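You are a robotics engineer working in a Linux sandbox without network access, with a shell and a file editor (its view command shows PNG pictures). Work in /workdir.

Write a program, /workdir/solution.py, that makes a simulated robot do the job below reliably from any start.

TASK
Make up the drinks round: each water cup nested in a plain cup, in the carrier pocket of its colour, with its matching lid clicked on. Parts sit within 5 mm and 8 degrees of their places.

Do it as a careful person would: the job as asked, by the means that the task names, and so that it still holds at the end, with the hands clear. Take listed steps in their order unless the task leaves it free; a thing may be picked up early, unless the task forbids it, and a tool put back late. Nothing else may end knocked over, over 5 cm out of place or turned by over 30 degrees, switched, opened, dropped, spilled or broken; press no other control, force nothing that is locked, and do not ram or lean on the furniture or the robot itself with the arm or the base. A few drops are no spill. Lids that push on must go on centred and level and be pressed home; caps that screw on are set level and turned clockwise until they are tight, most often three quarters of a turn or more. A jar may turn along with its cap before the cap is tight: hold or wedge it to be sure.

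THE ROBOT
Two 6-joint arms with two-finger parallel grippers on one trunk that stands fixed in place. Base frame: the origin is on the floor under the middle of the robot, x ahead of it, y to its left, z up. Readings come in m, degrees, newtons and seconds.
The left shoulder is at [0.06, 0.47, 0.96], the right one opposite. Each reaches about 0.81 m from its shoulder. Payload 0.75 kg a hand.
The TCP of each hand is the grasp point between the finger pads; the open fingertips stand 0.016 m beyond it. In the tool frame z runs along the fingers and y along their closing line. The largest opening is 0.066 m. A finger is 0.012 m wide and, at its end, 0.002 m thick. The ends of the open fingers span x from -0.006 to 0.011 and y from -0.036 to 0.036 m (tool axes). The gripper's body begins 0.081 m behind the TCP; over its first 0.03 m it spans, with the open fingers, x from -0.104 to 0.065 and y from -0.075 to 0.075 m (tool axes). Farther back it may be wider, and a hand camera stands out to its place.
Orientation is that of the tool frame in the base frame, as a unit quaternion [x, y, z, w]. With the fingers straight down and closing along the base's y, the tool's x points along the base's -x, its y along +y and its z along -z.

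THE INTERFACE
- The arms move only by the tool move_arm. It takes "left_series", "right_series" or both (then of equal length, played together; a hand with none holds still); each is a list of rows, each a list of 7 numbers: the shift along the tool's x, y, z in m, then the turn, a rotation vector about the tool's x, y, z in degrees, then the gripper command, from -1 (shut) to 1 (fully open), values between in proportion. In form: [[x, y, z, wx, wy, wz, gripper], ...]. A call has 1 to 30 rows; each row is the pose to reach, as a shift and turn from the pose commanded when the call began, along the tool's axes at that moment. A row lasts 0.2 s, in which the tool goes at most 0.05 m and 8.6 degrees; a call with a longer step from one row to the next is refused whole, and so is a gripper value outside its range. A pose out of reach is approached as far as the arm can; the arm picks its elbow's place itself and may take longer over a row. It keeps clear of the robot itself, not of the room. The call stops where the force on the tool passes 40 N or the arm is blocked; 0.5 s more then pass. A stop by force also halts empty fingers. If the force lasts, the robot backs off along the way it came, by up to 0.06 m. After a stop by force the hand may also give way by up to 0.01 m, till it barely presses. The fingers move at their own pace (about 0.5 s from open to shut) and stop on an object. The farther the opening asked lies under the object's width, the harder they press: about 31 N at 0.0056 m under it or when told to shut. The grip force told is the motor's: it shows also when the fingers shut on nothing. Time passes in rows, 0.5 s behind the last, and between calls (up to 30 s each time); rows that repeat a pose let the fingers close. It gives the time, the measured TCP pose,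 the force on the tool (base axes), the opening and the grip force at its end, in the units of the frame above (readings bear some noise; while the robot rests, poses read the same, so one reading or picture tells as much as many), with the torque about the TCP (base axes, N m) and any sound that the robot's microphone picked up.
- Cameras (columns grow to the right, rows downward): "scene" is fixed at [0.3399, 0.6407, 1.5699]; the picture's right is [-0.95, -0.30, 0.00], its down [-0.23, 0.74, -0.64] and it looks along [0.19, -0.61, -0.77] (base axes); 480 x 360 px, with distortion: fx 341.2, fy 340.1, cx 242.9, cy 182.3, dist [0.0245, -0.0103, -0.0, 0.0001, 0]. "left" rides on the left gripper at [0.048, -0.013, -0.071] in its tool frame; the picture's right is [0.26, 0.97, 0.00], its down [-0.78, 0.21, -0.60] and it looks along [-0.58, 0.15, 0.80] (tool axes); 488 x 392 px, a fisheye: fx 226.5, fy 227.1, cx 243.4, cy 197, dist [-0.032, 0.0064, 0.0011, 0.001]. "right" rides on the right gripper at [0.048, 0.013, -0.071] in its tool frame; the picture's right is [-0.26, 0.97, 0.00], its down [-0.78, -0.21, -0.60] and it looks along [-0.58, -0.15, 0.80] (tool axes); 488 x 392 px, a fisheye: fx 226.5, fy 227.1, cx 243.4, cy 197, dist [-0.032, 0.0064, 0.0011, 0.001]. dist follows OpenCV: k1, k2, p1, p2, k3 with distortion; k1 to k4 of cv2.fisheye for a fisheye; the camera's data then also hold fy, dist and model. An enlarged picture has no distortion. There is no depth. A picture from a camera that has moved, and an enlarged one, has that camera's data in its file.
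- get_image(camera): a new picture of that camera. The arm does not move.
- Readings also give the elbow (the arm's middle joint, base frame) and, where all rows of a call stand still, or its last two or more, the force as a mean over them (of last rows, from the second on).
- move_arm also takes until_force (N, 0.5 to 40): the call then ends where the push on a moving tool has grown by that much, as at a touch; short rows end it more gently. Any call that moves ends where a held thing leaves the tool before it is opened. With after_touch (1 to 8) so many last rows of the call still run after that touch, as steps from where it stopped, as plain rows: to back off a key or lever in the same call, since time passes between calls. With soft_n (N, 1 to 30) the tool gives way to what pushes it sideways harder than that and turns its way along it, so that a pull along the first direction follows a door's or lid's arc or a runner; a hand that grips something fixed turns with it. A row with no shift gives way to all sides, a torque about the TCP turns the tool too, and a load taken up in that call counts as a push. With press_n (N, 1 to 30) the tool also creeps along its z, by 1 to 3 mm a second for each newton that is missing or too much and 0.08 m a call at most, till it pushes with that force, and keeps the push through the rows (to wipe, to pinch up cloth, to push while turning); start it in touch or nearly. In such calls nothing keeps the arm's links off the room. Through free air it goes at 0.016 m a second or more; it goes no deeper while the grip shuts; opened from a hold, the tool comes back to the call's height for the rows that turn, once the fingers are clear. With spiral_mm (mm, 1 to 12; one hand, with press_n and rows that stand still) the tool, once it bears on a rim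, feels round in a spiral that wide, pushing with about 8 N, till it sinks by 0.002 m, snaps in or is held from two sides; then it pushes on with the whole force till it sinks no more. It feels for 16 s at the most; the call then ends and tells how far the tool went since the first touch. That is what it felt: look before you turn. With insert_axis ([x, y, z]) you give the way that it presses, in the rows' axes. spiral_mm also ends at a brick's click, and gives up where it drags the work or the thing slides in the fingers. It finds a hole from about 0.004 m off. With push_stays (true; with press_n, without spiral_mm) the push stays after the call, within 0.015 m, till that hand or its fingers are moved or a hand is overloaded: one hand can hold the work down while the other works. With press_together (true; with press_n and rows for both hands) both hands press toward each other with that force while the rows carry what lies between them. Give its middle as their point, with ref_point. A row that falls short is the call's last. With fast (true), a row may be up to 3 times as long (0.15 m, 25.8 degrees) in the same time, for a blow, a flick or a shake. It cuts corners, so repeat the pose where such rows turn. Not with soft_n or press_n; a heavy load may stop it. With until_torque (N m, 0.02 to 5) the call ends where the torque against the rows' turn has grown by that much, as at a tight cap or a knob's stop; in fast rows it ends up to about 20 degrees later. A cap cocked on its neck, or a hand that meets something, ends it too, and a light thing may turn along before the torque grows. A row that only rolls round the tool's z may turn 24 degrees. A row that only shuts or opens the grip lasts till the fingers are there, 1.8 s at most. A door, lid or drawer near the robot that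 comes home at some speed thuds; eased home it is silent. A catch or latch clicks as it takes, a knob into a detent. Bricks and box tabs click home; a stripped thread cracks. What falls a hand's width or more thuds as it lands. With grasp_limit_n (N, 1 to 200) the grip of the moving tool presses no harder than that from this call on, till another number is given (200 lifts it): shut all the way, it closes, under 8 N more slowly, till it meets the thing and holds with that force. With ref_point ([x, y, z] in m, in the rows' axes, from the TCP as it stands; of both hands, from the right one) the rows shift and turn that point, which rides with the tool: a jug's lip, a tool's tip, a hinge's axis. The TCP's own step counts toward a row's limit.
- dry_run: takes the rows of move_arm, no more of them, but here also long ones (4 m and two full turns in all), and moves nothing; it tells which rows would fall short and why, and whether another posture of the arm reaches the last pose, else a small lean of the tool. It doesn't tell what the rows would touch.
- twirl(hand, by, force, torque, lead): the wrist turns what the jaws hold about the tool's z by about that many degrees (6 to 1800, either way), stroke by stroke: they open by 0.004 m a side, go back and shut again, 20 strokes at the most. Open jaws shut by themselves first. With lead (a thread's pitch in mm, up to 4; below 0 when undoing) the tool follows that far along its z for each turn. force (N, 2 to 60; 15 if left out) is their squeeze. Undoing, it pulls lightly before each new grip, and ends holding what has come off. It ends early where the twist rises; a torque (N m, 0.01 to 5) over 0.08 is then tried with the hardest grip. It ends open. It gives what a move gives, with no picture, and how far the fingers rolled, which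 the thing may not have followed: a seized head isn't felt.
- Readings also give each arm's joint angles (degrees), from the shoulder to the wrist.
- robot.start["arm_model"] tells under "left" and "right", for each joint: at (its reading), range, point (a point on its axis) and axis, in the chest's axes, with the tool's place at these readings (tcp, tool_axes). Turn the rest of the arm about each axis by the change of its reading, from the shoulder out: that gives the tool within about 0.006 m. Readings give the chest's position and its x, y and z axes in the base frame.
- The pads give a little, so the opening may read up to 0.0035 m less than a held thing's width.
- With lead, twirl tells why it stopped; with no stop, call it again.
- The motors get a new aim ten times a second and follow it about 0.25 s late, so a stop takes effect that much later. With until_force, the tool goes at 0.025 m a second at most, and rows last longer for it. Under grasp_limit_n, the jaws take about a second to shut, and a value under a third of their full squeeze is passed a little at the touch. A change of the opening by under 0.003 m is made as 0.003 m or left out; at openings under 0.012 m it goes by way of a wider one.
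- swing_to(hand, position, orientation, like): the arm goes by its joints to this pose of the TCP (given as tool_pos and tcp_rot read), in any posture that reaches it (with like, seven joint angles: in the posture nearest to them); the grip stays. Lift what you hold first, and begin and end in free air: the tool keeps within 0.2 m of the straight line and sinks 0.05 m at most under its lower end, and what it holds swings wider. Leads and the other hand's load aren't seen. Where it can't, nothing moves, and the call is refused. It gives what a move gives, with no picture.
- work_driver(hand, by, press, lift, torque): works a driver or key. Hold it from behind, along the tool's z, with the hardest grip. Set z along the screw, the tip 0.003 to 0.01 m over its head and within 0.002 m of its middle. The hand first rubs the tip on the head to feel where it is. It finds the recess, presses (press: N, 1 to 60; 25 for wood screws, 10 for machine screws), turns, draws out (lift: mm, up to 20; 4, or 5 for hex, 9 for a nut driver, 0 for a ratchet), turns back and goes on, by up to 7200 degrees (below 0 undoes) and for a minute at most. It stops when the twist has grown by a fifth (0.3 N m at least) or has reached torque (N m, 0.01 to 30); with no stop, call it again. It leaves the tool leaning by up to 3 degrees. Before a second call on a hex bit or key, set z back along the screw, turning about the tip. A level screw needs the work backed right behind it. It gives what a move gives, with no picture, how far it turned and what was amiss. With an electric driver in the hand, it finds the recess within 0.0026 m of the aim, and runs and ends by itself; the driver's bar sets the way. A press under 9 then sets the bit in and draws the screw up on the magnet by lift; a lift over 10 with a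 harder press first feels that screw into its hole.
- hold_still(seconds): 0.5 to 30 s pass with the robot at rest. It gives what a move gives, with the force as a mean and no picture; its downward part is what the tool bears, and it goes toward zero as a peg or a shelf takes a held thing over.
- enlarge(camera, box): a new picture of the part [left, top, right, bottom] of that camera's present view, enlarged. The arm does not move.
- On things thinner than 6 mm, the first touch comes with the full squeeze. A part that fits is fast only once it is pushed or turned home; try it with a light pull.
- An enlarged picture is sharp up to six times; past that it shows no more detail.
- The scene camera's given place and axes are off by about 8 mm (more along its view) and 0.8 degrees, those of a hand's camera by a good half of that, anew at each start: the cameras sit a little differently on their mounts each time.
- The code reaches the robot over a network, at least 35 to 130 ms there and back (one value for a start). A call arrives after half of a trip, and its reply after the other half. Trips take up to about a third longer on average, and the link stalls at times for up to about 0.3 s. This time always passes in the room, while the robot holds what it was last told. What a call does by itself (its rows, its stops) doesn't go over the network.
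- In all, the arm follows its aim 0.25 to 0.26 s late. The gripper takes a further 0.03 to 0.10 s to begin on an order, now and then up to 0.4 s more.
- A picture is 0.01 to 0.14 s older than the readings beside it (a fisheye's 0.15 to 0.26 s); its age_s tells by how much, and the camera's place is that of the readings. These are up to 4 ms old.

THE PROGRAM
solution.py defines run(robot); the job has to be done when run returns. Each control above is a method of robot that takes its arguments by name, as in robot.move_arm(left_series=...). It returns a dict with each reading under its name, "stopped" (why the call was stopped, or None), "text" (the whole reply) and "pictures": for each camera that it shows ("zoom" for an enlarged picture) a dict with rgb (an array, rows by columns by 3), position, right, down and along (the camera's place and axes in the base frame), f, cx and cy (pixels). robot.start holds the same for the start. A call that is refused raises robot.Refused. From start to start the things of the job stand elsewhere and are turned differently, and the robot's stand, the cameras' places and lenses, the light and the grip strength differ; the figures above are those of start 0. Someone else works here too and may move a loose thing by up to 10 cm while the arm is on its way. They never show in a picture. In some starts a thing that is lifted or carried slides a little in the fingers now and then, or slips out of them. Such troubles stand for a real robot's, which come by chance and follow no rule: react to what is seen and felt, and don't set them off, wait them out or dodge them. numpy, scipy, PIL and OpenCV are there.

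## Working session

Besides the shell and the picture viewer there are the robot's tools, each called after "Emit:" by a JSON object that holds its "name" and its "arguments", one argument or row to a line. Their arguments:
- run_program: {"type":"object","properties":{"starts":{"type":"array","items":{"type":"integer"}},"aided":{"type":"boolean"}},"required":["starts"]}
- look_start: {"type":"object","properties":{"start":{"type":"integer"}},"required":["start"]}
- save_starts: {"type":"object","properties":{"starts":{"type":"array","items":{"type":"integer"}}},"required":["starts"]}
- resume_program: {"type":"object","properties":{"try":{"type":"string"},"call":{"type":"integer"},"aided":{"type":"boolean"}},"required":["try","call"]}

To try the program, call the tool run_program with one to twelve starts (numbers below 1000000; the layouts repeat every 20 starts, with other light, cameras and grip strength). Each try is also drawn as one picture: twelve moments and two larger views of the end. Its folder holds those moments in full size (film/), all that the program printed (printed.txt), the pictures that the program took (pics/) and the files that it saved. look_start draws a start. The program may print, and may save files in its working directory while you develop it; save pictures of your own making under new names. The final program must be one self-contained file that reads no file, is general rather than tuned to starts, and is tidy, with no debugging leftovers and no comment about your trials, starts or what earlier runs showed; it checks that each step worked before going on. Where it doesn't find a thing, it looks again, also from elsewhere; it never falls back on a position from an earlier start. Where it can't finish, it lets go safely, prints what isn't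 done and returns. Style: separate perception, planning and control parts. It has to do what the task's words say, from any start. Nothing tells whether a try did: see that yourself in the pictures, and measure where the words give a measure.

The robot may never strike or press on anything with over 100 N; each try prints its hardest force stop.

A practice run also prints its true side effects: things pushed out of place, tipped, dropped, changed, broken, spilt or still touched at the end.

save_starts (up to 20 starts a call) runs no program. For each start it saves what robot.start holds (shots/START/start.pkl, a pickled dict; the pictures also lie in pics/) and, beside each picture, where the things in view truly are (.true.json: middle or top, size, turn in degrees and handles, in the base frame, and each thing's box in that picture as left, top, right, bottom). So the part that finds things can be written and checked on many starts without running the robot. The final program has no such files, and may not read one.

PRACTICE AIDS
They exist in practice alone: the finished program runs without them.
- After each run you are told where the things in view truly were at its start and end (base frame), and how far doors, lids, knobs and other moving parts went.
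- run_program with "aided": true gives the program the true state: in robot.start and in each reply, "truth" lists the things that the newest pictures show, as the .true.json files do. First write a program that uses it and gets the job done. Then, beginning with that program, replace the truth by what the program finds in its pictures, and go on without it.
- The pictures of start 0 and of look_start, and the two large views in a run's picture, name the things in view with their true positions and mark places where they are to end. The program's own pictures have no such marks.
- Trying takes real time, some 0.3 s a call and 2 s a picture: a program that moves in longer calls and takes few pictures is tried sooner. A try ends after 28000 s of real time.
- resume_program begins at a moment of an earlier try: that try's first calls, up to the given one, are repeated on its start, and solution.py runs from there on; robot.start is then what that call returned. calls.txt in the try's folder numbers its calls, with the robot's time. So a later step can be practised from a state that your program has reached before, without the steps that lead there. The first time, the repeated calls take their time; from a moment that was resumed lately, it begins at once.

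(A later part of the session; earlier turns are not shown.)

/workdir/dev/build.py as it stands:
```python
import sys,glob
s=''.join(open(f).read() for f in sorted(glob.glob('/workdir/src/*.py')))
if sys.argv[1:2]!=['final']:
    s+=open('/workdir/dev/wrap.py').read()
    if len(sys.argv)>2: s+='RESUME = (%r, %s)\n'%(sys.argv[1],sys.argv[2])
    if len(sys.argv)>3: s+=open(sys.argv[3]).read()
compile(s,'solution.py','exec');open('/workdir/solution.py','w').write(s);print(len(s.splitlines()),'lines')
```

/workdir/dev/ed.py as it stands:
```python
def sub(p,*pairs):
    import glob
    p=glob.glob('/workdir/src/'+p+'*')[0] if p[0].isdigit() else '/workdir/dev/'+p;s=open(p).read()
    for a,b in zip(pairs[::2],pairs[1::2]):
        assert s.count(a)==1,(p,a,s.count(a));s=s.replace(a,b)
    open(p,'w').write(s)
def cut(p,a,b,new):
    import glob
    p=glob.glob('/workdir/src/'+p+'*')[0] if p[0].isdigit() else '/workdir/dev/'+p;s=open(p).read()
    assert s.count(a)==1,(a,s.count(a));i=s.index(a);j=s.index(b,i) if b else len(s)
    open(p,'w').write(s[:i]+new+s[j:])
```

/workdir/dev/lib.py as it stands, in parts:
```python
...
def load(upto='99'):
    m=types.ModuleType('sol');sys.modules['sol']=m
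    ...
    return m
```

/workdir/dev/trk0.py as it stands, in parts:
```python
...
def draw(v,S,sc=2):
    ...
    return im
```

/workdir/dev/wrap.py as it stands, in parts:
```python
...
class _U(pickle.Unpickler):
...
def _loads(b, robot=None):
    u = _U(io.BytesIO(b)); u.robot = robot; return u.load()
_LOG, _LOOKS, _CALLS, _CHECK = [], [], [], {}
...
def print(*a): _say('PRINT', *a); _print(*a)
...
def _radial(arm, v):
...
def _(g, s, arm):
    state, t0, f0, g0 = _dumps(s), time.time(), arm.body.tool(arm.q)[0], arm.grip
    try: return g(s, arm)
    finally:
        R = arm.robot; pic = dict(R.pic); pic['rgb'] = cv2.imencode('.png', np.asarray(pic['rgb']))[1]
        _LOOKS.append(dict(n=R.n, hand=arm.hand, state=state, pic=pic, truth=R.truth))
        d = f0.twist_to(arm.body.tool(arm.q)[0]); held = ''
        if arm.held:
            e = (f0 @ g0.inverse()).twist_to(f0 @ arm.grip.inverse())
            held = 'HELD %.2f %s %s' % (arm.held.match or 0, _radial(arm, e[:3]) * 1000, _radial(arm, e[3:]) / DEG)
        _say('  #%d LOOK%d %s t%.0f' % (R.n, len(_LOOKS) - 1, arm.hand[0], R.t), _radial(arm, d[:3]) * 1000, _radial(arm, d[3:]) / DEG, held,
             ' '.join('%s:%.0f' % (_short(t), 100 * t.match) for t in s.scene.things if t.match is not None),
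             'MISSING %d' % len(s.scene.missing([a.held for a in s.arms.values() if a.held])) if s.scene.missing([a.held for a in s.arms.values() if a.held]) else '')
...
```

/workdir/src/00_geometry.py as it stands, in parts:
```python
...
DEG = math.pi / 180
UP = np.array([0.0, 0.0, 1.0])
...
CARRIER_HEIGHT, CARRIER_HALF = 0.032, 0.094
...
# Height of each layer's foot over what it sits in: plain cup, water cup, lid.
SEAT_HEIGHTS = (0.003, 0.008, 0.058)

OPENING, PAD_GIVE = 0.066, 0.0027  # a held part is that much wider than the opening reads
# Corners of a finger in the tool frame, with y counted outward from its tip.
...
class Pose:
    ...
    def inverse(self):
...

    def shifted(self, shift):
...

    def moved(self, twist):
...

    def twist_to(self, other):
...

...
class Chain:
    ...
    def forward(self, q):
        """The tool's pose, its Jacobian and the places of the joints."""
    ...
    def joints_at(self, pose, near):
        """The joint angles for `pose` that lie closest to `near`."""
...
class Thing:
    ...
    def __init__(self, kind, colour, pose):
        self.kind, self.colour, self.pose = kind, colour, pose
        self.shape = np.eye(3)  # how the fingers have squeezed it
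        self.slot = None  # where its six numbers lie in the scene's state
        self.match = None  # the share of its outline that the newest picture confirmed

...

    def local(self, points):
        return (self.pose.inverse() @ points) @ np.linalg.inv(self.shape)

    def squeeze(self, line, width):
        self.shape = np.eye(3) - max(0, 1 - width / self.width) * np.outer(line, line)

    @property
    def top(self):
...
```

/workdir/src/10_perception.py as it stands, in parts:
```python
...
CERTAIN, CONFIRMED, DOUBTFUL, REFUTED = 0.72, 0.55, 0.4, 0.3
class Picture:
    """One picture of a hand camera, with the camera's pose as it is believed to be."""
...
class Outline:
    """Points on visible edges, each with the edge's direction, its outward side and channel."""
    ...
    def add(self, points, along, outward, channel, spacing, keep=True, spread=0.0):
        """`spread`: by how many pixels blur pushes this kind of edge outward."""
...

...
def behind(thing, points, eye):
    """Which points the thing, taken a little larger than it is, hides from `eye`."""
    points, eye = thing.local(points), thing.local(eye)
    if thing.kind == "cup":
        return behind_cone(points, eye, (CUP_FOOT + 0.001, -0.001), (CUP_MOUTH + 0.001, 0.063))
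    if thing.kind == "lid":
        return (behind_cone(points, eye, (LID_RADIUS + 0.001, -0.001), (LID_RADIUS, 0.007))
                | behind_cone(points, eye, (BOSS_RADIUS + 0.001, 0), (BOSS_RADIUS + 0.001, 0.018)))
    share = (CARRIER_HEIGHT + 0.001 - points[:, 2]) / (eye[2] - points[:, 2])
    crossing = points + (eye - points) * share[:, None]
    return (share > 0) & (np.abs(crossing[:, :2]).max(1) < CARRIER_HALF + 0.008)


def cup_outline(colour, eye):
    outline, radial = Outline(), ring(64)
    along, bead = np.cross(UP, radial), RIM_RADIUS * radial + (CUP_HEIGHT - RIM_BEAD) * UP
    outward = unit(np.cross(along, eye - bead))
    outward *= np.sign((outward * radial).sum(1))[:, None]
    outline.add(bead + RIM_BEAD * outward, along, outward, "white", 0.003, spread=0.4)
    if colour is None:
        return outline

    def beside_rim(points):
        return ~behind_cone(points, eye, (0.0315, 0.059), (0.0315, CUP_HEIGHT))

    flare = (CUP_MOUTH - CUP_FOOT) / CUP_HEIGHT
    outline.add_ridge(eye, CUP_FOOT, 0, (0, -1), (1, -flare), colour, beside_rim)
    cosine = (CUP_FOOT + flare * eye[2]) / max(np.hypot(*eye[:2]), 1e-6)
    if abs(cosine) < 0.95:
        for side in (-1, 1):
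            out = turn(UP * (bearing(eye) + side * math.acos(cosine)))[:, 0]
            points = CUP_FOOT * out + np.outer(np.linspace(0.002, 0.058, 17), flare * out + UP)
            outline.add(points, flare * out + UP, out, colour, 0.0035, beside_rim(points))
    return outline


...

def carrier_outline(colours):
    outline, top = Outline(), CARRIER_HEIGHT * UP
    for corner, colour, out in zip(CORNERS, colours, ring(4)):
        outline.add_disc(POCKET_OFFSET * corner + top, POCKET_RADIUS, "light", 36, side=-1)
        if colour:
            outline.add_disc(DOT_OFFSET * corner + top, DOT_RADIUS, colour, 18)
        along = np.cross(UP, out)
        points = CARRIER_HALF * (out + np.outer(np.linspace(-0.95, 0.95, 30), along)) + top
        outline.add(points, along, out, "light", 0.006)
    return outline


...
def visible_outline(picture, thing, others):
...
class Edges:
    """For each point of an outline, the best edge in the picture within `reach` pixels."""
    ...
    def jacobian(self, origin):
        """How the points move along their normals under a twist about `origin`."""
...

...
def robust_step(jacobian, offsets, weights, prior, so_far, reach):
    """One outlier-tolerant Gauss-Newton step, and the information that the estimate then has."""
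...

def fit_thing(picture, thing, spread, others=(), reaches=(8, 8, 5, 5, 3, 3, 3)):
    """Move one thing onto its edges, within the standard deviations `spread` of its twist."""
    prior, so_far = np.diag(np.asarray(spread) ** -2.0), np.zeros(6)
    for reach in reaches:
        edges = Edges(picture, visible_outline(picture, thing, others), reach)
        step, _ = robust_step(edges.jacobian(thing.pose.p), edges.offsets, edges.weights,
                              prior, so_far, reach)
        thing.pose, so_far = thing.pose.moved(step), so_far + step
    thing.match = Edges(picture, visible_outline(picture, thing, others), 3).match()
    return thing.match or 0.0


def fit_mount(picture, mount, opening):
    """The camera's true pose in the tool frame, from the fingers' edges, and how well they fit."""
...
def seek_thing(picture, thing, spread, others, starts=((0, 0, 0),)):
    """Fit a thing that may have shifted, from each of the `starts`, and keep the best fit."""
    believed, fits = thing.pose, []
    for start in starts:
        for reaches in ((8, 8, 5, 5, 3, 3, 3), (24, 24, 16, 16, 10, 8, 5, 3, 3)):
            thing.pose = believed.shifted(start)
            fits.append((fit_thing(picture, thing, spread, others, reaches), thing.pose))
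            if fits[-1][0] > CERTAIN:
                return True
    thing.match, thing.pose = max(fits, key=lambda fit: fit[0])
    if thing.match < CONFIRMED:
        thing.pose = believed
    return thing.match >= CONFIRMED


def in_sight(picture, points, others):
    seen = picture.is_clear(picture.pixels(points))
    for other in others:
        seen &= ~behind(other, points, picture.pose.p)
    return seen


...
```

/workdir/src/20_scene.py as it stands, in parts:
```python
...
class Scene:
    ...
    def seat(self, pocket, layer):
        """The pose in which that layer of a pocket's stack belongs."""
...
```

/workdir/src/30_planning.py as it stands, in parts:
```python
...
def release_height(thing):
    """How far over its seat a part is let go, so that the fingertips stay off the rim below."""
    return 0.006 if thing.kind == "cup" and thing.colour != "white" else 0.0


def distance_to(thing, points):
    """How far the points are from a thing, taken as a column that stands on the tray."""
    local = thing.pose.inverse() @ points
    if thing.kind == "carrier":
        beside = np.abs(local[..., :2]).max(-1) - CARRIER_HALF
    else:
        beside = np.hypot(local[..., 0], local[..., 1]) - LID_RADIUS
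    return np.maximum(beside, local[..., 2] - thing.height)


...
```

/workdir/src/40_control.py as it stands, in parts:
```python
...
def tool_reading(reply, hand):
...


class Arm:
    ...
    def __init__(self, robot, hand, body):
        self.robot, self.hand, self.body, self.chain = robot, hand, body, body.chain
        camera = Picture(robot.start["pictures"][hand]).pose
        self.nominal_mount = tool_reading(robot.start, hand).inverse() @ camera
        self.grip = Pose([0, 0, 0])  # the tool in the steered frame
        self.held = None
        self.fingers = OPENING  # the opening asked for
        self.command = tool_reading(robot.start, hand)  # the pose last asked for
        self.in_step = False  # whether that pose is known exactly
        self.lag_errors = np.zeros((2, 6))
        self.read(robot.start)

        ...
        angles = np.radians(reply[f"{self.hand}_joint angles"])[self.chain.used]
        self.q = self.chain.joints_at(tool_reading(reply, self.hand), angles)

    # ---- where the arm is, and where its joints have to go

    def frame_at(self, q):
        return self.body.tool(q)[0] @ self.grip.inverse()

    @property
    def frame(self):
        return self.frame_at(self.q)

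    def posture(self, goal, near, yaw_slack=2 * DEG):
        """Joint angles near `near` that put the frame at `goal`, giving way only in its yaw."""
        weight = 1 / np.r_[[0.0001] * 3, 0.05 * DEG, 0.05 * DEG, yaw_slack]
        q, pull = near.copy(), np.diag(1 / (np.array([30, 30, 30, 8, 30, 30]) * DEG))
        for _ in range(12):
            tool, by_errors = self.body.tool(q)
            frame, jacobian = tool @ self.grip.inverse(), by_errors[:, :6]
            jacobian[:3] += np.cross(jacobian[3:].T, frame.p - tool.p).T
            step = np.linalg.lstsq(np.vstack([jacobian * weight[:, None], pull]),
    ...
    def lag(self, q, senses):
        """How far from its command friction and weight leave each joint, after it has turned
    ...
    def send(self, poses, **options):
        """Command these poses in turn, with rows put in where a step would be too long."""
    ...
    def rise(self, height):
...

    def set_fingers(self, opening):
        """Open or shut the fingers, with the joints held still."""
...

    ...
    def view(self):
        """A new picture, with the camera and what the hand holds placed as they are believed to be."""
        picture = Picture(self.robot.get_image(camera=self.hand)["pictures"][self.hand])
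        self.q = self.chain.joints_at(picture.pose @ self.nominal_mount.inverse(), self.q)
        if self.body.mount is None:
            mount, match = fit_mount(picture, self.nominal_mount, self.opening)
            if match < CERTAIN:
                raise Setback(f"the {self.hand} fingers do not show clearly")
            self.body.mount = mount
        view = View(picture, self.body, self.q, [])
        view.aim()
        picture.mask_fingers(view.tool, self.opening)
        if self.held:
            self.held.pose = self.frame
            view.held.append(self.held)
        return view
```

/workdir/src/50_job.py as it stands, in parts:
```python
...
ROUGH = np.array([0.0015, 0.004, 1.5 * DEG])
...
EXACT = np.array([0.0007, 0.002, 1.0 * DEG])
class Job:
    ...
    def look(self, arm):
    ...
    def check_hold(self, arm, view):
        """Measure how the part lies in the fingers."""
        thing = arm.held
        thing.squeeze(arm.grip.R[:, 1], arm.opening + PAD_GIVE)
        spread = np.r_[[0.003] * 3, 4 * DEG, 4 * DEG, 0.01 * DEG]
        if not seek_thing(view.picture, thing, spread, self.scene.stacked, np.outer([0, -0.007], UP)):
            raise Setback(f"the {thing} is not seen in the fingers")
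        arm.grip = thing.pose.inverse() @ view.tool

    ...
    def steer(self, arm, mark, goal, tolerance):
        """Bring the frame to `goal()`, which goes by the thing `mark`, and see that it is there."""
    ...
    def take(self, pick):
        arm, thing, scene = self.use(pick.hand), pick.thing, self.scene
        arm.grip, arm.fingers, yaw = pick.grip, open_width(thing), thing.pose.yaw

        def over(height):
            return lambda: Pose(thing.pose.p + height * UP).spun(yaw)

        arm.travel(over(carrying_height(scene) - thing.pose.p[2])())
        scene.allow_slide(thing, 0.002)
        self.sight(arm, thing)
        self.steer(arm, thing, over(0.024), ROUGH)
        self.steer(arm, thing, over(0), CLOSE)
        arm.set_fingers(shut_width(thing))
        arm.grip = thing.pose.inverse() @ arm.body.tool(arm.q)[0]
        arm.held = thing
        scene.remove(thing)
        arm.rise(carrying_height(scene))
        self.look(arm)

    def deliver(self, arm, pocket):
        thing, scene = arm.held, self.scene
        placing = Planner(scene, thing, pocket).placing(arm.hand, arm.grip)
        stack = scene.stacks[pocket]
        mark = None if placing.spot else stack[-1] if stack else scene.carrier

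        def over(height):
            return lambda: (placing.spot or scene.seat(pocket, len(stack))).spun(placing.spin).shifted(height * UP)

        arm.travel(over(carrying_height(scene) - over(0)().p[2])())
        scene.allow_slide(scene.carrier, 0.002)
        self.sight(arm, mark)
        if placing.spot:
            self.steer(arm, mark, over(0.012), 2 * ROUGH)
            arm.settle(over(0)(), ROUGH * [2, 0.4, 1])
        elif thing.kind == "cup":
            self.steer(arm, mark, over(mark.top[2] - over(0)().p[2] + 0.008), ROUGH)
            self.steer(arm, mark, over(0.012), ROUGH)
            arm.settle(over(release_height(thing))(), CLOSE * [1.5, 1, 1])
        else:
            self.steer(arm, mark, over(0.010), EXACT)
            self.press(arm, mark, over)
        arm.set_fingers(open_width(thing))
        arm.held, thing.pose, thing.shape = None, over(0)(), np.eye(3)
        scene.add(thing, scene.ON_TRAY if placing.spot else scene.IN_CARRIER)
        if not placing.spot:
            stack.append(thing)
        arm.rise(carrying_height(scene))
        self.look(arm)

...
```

View /workdir/pics/m.png

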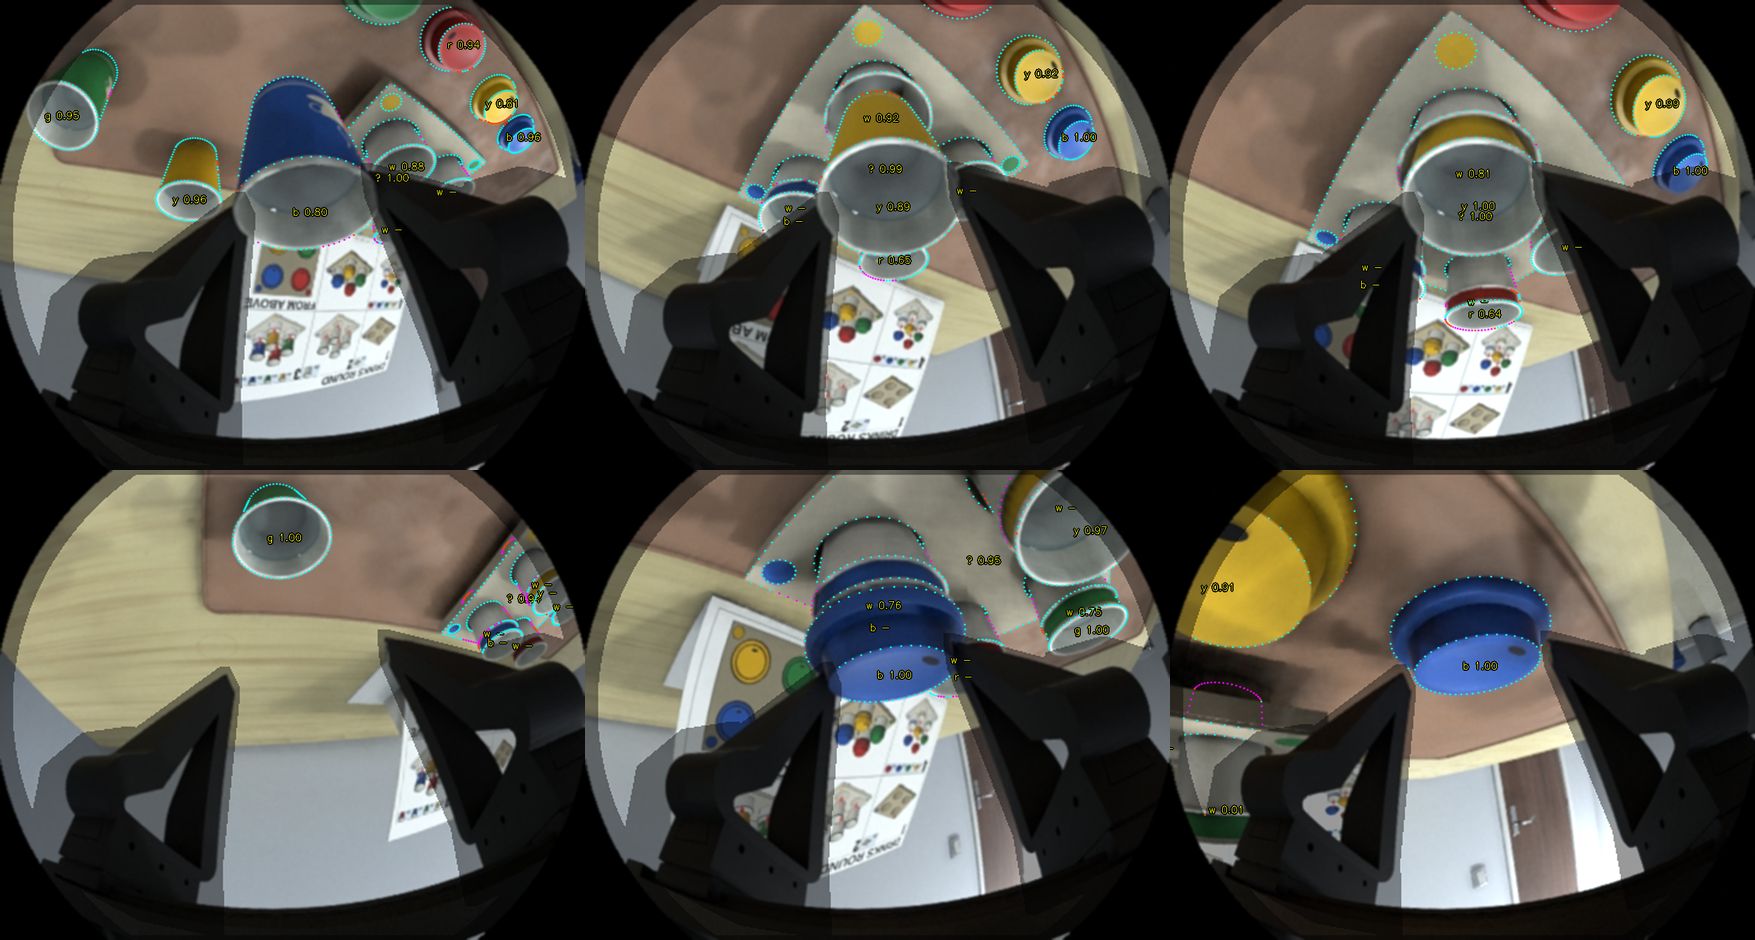

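```bash
cd /workdir/dev; python3 - <<'E'
from ed import *
sub('00','SEAT_HEIGHTS = (0.003, 0.008, 0.058)','SEAT_HEIGHTS = (0.004, 0.013, 0.058)',
'''        self.shape = np.eye(3)  # how the fingers have squeezed it
''','''        self.pinch, self.squeeze = np.zeros(3), 0.0  # along which line, and by what share, it gives
''','''    def squeeze(self, line, width):
        self.shape = np.eye(3) - max(0, 1 - width / self.width) * np.outer(line, line)

''','','''    def local(self, points):''','''    @property
    def shape(self):
        return np.eye(3) - self.squeeze * np.outer(self.pinch, self.pinch)

    def local(self, points):''','OPENING, PAD_GIVE = 0.066, 0.0027','OPENING, PAD_GIVE = 0.066, 0.002')
cut('10','    share = (CARRIER_HEIGHT + 0.001','\n\ndef cup_outline','''    half = np.array([CARRIER_HALF + 0.002, CARRIER_HALF + 0.002, CARRIER_HEIGHT + 0.001])
    sight = np.where(np.abs(eye - points) < 1e-9, 1e-9, eye - points)
    enter, leave = np.sort([(-half - points) / sight, (half - points) / sight], axis=0)
    return np.maximum(enter.max(1), 0) < np.minimum(leave.min(1), 1)
''')
sub('10','''def carrier_outline(colours):
    outline, top = Outline(), CARRIER_HEIGHT * UP
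''','''def carrier_outline(colours, eye):
    outline, top = Outline(), CARRIER_HEIGHT * UP
    if eye[2] < CARRIER_HEIGHT + 0.02:
        return outline
''','''    if thing.kind == "carrier":
        outline = carrier_outline(thing.colour)
    else:
        outline = (cup_outline if thing.kind == "cup" else lid_outline)(thing.colour, eye)
''','''    draw = {"cup": cup_outline, "lid": lid_outline, "carrier": carrier_outline}[thing.kind]
    outline = draw(thing.colour, eye)
''')
cut('10','def fit_thing(','    thing.match = Edges(','''def fit_thing(picture, thing, spread, others=(), reaches=(8, 8, 5, 5, 3, 3, 3)):
    """Move one thing onto its edges, within the standard deviations `spread` of its twist.
    For a pinched thing, the squeeze is fitted too."""
    prior, so_far = np.diag(np.r_[spread, 0.02] ** -2.0), np.zeros(7)
    for reach in reaches:
        edges = Edges(picture, visible_outline(picture, thing, others), reach)
        line = thing.pose.R @ thing.pinch
        by_squeeze = (edges.slopes @ line) * ((thing.pose.p - edges.points) @ line)
        step, _ = robust_step(np.c_[edges.jacobian(thing.pose.p), by_squeeze], edges.offsets,
                              edges.weights, prior, so_far, reach)
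        thing.pose, thing.squeeze = thing.pose.moved(step[:6]), thing.squeeze + step[6]
        so_far += step
''')
cut('10','    believed, fits = thing.pose, []','\n\ndef in_sight','''    believed, fits = (thing.pose, thing.squeeze), []
    for start in starts:
        for reaches in ((8, 8, 5, 5, 3, 3, 3), (24, 24, 16, 16, 10, 8, 5, 3, 3)):
            thing.pose, thing.squeeze = believed[0].shifted(start), believed[1]
            match = fit_thing(picture, thing, spread, others, reaches)
            if match > CERTAIN:
                return True
            fits.append((match, (thing.pose, thing.squeeze)))
    thing.match, best = max(fits, key=lambda fit: fit[0])
    thing.pose, thing.squeeze = best if thing.match >= CONFIRMED else believed
    return thing.match >= CONFIRMED
''')
sub('30','return 0.006 if thing.kind','return 0.004 if thing.kind')
sub('40','''        self.q = self.chain.joints_at(picture.pose @ self.nominal_mount.inverse(), self.q)
''','','''            mount, match = fit_mount(picture, self.nominal_mount, self.opening)
''','''            nominal = tool_reading(self.reply, self.hand).inverse() @ picture.pose
            mount, match = fit_mount(picture, nominal, self.opening)
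''','''        camera = Picture(robot.start["pictures"][hand]).pose
        self.nominal_mount = tool_reading(robot.start, hand).inverse() @ camera
''','')
sub('50','''        thing.squeeze(arm.grip.R[:, 1], arm.opening + PAD_GIVE)
''','','''        arm.held = thing
''','''        arm.held, thing.pinch = thing, arm.grip.R[:, 1]
        thing.squeeze = max(0, 1 - (arm.opening + PAD_GIVE) / thing.width)
''','''        arm.held, thing.pose, thing.shape = None, over(0)(), np.eye(3)
''','''        arm.held, thing.pose, thing.pinch = None, over(0)(), np.zeros(3)
''','''            self.steer(arm, mark, over(0.012), ROUGH)
''','')
sub('wrap.py',"held = 'HELD %.2f %s %s' % (arm.held.match or 0,","held = 'HELD %.2f sq%.3f %s %s' % (arm.held.match or 0, arm.held.squeeze,")
sub('wrap.py','''    u = _U(io.BytesIO(b)); u.robot = robot; return u.load()''','''    u = _U(io.BytesIO(b)); u.robot = robot; o = u.load(); job = o[0] if isinstance(o, tuple) else o
    for t in job.scene.things + [a.held for a in job.arms.values() if a.held]:
        if not hasattr(t, 'pinch'): t.pinch, t.squeeze = np.zeros(3), 0.0
    return o''')
E
cat > e2.py <<'E'
def lidstate(job,arm,tag):
    R=arm.robot; st=job.scene.stacks[2]; seat=job.scene.seat(2,2); d=seat.twist_to(arm.frame)
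    T=[t for t in (R.truth or []) if t['name']=='cup lid' and t['centre'][2]>.8]
    print(tag,'#%d'%R.n,_radial(arm,d[:3])*1000,_radial(arm,d[3:])/DEG,'F',_radial(arm,np.array(arm.reply[arm.hand+'_ft_force'])),'op',arm.opening,[(t['centre'],t['tilt']) for t in T])
def experiment(job, hand, pocket, R):
    arm=job.arms[hand]; arm.held.pinch=arm.grip.R[:,1]; scene=job.scene
    job.look(arm)
    goal=lambda h:(lambda: scene.seat(2,2).shifted(h*UP))
    job.steer(arm,scene.stacks[2][1],goal(.010),EXACT); lidstate(job,arm,'hover')
    g=goal(0)()
    for h in (.005,.002,-.001,-.004,-.008,-.012,-.016,-.022,-.028):
        q=arm.posture(g.shifted(h*UP),arm.q); s=np.array([0,1,0,0,0,0.])+[0,0,1,0,1,0]*np.sign(q-arm.q)
        try: arm.send([arm.chain.forward(q-arm.lag(q,s))[0]]*3)
        except Setback as e: print(e); break
        job.look(arm); lidstate(job,arm,'%.0f'%(h*1000))
    arm.set_fingers(.059); t=arm.held; arm.held=None; t.pinch=np.zeros(3); scene.add(t,scene.IN_CARRIER); scene.stacks[2].append(t)
    arm.rise(.86); job.look(arm); print(scene.seat(2,2).twist_to(t.pose)*[1e3,1e3,1e3,57,57,57],t.match)
E
python3 build.py 009_start14 209 e2.py; grep -c . /workdir/runs/009_start14/calls.txt; tail -2 /workdir/runs/009_start14/calls.txt
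```

```text
1710 lines
210
209 369.2 s move_arm
210 369.4 s get_image
```

```bash
cd /workdir; ls; ls dev runs; wc -l src/*; cat src/00_geometry.py
```

```text
dev
pics
runs
shots
solution.py
src
start0
dev:
build.py
draw.py
e1.py
e2.py
ed.py
kin0.py
lib.py
mont.py
p1.py
q1.py
q2.py
q3.py
rl.py
t1.py
t2.py
t3.py
t4.py
t5.py
t6.py
t7.py
t8.py
trk0.py
wrap.py
xbase.py
z.py

runs:
002_start1
003_start5
004_start5
005_start0
005_start10
005_start5
006_start14
007_start14
008_start14
009_start14
  220 src/00_geometry.py
  478 src/10_perception.py
  309 src/20_scene.py
  196 src/30_planning.py
  197 src/40_control.py
  179 src/50_job.py
 1579 total
"""Make up the drinks round: plain cups into the carrier, water cups into them, lids on top.

The arms' readings are too coarse for this, so every grasp and placement is steered by the hand
cameras.  Lengths are in metres and angles in radians, in the robot's base frame.
"""
import math
from dataclasses import dataclass

import cv2
import numpy as np
from scipy.spatial import ConvexHull
from scipy.spatial.transform import Rotation

# ======================================================================================
# Geometry: poses, the parts' and the hand's dimensions, the arm's kinematics
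# ======================================================================================

DEG = math.pi / 180
UP = np.array([0.0, 0.0, 1.0])
HANDS = ("left", "right")
COLOURS = ("red", "green", "blue", "yellow")

TRAY_Z = 0.755
CUP_HEIGHT, CUP_FOOT, CUP_MOUTH = 0.062, 0.0223, 0.030  # radii of the wall, low and high
RIM_RADIUS, RIM_BEAD = 0.0296, 0.0009
LID_HEIGHT, LID_RADIUS, BOSS_RADIUS, SIP_RADIUS = 0.017, 0.0326, 0.0243, 0.0175
SKIRT_HEIGHT, FLANGE_HEIGHT, FLANGE_RADIUS = 0.0031, 0.006, 0.0307
CARRIER_HEIGHT, CARRIER_HALF = 0.032, 0.094
POCKET_OFFSET, POCKET_RADIUS, DOT_OFFSET, DOT_RADIUS = 0.046, 0.029, 0.080, 0.009
CORNERS = np.array([[1.0, 1, 0], [-1, 1, 0], [-1, -1, 0], [1, -1, 0]])
# Height of each layer's foot over what it sits in: plain cup, water cup, lid.
SEAT_HEIGHTS = (0.004, 0.013, 0.058)

OPENING, PAD_GIVE = 0.066, 0.002  # a held part is that much wider than the opening reads
# Corners of a finger in the tool frame, with y counted outward from its tip.
TIP_FRONT, TIP_BACK = np.array([0.0111, 0.0, 0.0150]), np.array([0.0001, -0.0002, 0.0147])
FINGER_HEEL, FINGER_KNEE = np.array([-0.0229, 0.0061, -0.05]), np.array([0.0195, 0.0184, -0.03])
FINGER_ROOT = np.array([[0.022, 0.018, -0.03], [0.028, 0.03, -0.037], [0.028, 0.044, -0.05],
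                        [0.02, 0.044, -0.075], [-0.03, 0.006, -0.075], [-0.03, 0.04, -0.075]])


def unit(v):
    return v / np.maximum(np.linalg.norm(v, axis=-1, keepdims=True), 1e-12)


def wrap(angle):
    return (angle + math.pi) % (2 * math.pi) - math.pi


def bearing(v):
    return math.atan2(v[1], v[0])


def turn(vector):
    """The rotation matrix of a rotation vector."""
    return cv2.Rodrigues(np.array(vector, float))[0]


def turned(x, y, angle):
    return x * np.cos(angle) - y * np.sin(angle), x * np.sin(angle) + y * np.cos(angle)


def ring(count):
    angles = np.arange(count) * 2 * math.pi / count
    return np.stack([np.cos(angles), np.sin(angles), 0 * angles], 1)


def tool_axes(azimuth, tilt):
    """Fingers leaning from straight down toward `azimuth`, and closing along a level line."""
    return turn(UP * azimuth) @ turn([0, -tilt, 0]) @ np.diag([-1.0, 1.0, -1.0])


def on_finger(points, side, opening):
    return (points + [0, opening / 2, 0]) * [1, side, 1]


class Pose:
    """A place `p` and axes `R`.  Twists are a shift, then a turn about `p`, in the outer axes."""

    def __init__(self, p, R=None):
        self.p = np.array(p, float)
        self.R = np.eye(3) if R is None else R

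    def __matmul__(self, other):
        if isinstance(other, Pose):
            return Pose(self @ other.p, self.R @ other.R)
        return np.asarray(other) @ self.R.T + self.p

    def inverse(self):
        return Pose(-self.p @ self.R, self.R.T)

    def shifted(self, shift):
        return Pose(self.p + shift, self.R)

    def moved(self, twist):
        return Pose(self.p + twist[:3], turn(twist[3:]) @ self.R)

    def twist_to(self, other):
        return np.r_[other.p - self.p, Rotation.from_matrix(other.R @ self.R.T).as_rotvec()]

    def spun(self, angle):
        """The pose turned about its own z axis."""
        return Pose(self.p, self.R @ turn(UP * angle))

    @property
    def yaw(self):
        return bearing(self.R[:, 0])

    @property
    def lean(self):
        """The angle of the z axis from upright."""
        return math.acos(min(1.0, self.R[2, 2]))


def standing(place, yaw=0.0):
    """An upright pose on the tray."""
    return Pose([place[0], place[1], TRAY_Z]).spun(yaw)


class Chain:
    """Kinematics of one arm: waist, shoulder, elbow, forearm roll, wrist bend, tool roll."""

    def __init__(self, start, hand):
        model = start["arm_model"][hand]
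        chest = Pose(start["chest position"], np.array(start["chest axes"]).T)
        self.used = [j for j, (low, high) in enumerate(model["range"]) if high > low]
        self.rest = np.radians(model["at"])[self.used]
        self.limits = np.radians(model["range"])[self.used]
        self.points = chest @ np.array(model["point"])[self.used]
        self.axes = unit(np.array(model["axis"])[self.used] @ chest.R.T)
        axes = Rotation.from_matrix(chest.R @ np.array(model["tool_axes"]).T).as_matrix()
        self.tool = Pose(chest @ model["tcp"], axes)
        self.shoulder, elbow, wrist = self.points[[1, 2, 4]]
        self.upper_arm = np.linalg.norm(elbow - self.shoulder)
        self.forearm = np.linalg.norm(wrist - elbow)
        self.hand_length = np.linalg.norm(self.tool.p - wrist)
        across = self.axes[1] * np.sign(np.cross(UP, wrist - self.shoulder) @ self.axes[1])
        senses = [UP, across, across, wrist - elbow, across, self.tool.R[:, 2]]
        self.signs = np.sign((self.axes * senses).sum(1))
        self.zeros = self.rest - self.signs * self.bends(self.tool.p, self.tool.R)

    def forward(self, q):
        """The tool's pose, its Jacobian and the places of the joints."""
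        link, axes, points = Pose([0, 0, 0]), [], []
        for axis, point, angle in zip(self.axes, self.points, q - self.rest):
            axes.append(link.R @ axis)
            points.append(link @ point)
            R = turn(axis * angle)
            link = link @ Pose(point - R @ point, R)
        tool, axes, points = link @ self.tool, np.array(axes), np.array(points)
        return tool, np.vstack([np.cross(axes, tool.p - points).T, axes.T]), points

    def bends(self, places, axes):
        """For many tool poses at once, each joint's angle from the arm standing straight up,
        with the elbow on top; NaN where a pose is out of reach."""
        x, y, z = np.moveaxis(places - self.hand_length * axes[..., 2] - self.shoulder, -1, 0)
        upper, fore, waist = self.upper_arm, self.forearm, np.arctan2(y, x)
        cosine = (x * x + y * y + z * z - upper ** 2 - fore ** 2) / (2 * upper * fore)
        elbow = np.arccos(np.where(np.abs(cosine) < 1, cosine, np.nan))
        shoulder = (np.arctan2(np.hypot(x, y), z)
                    - np.arctan2(fore * np.sin(elbow), upper + fore * np.cos(elbow)))
        x, y, z = np.moveaxis(axes, (-2, -1), (0, 1))
        x, y = turned(x, y, -waist)
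        z, x = turned(z, x, -shoulder - elbow)
        roll = wrap(2 * np.arctan2(y[2], x[2])) / 2
        x, y = turned(x, y, -roll)
        return np.stack([waist, shoulder, elbow, roll,
                         np.arctan2(x[2], z[2]), np.arctan2(y[0], y[1])], -1)

    def joints_for(self, bends):
        return self.zeros + self.signs * bends

    def joints_at(self, pose, near):
        """The joint angles for `pose` that lie closest to `near`."""
        weight = np.r_[[1 / 0.0001] * 3, [1 / (0.06 * DEG)] * 3]
        q, pull = near.copy(), np.eye(6) / (0.5 * DEG)
        for _ in range(4):
            tool, jacobian, _ = self.forward(q)
            rows = np.vstack([jacobian * weight[:, None], pull])
            q += np.linalg.lstsq(rows, np.r_[tool.twist_to(pose) * weight, pull @ (near - q)],
                                 rcond=None)[0]
        return q


class Thing:
    """A cup, a lid or the carrier.  Its frame stands at the middle of its foot; a lid's x axis
    points at its sip hole.  A plain cup is "white"; the carrier has a colour for each pocket."""

    def __init__(self, kind, colour, pose):
        self.kind, self.colour, self.pose = kind, colour, pose
        self.pinch, self.squeeze = np.zeros(3), 0.0  # along which line, and by what share, it gives
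        self.slot = None  # where its six numbers lie in the scene's state
        self.match = None  # the share of its outline that the newest picture confirmed

    def __str__(self):
        if self.kind == "cup":
            return "plain cup" if self.colour == "white" else f"{self.colour} water cup"
        return "carrier" if self.kind == "carrier" else f"{self.colour} lid"

    @property
    def height(self):
        return {"cup": CUP_HEIGHT, "lid": LID_HEIGHT, "carrier": CARRIER_HEIGHT}[self.kind]

    @property
    def width(self):
        """The size of a part where the fingers take it."""
        return 2 * (RIM_RADIUS + RIM_BEAD if self.kind == "cup" else BOSS_RADIUS)

    @property
    def shape(self):
        return np.eye(3) - self.squeeze * np.outer(self.pinch, self.pinch)

    def local(self, points):
        return (self.pose.inverse() @ points) @ np.linalg.inv(self.shape)

    @property
    def top(self):
        return self.pose @ (UP * self.height)
```

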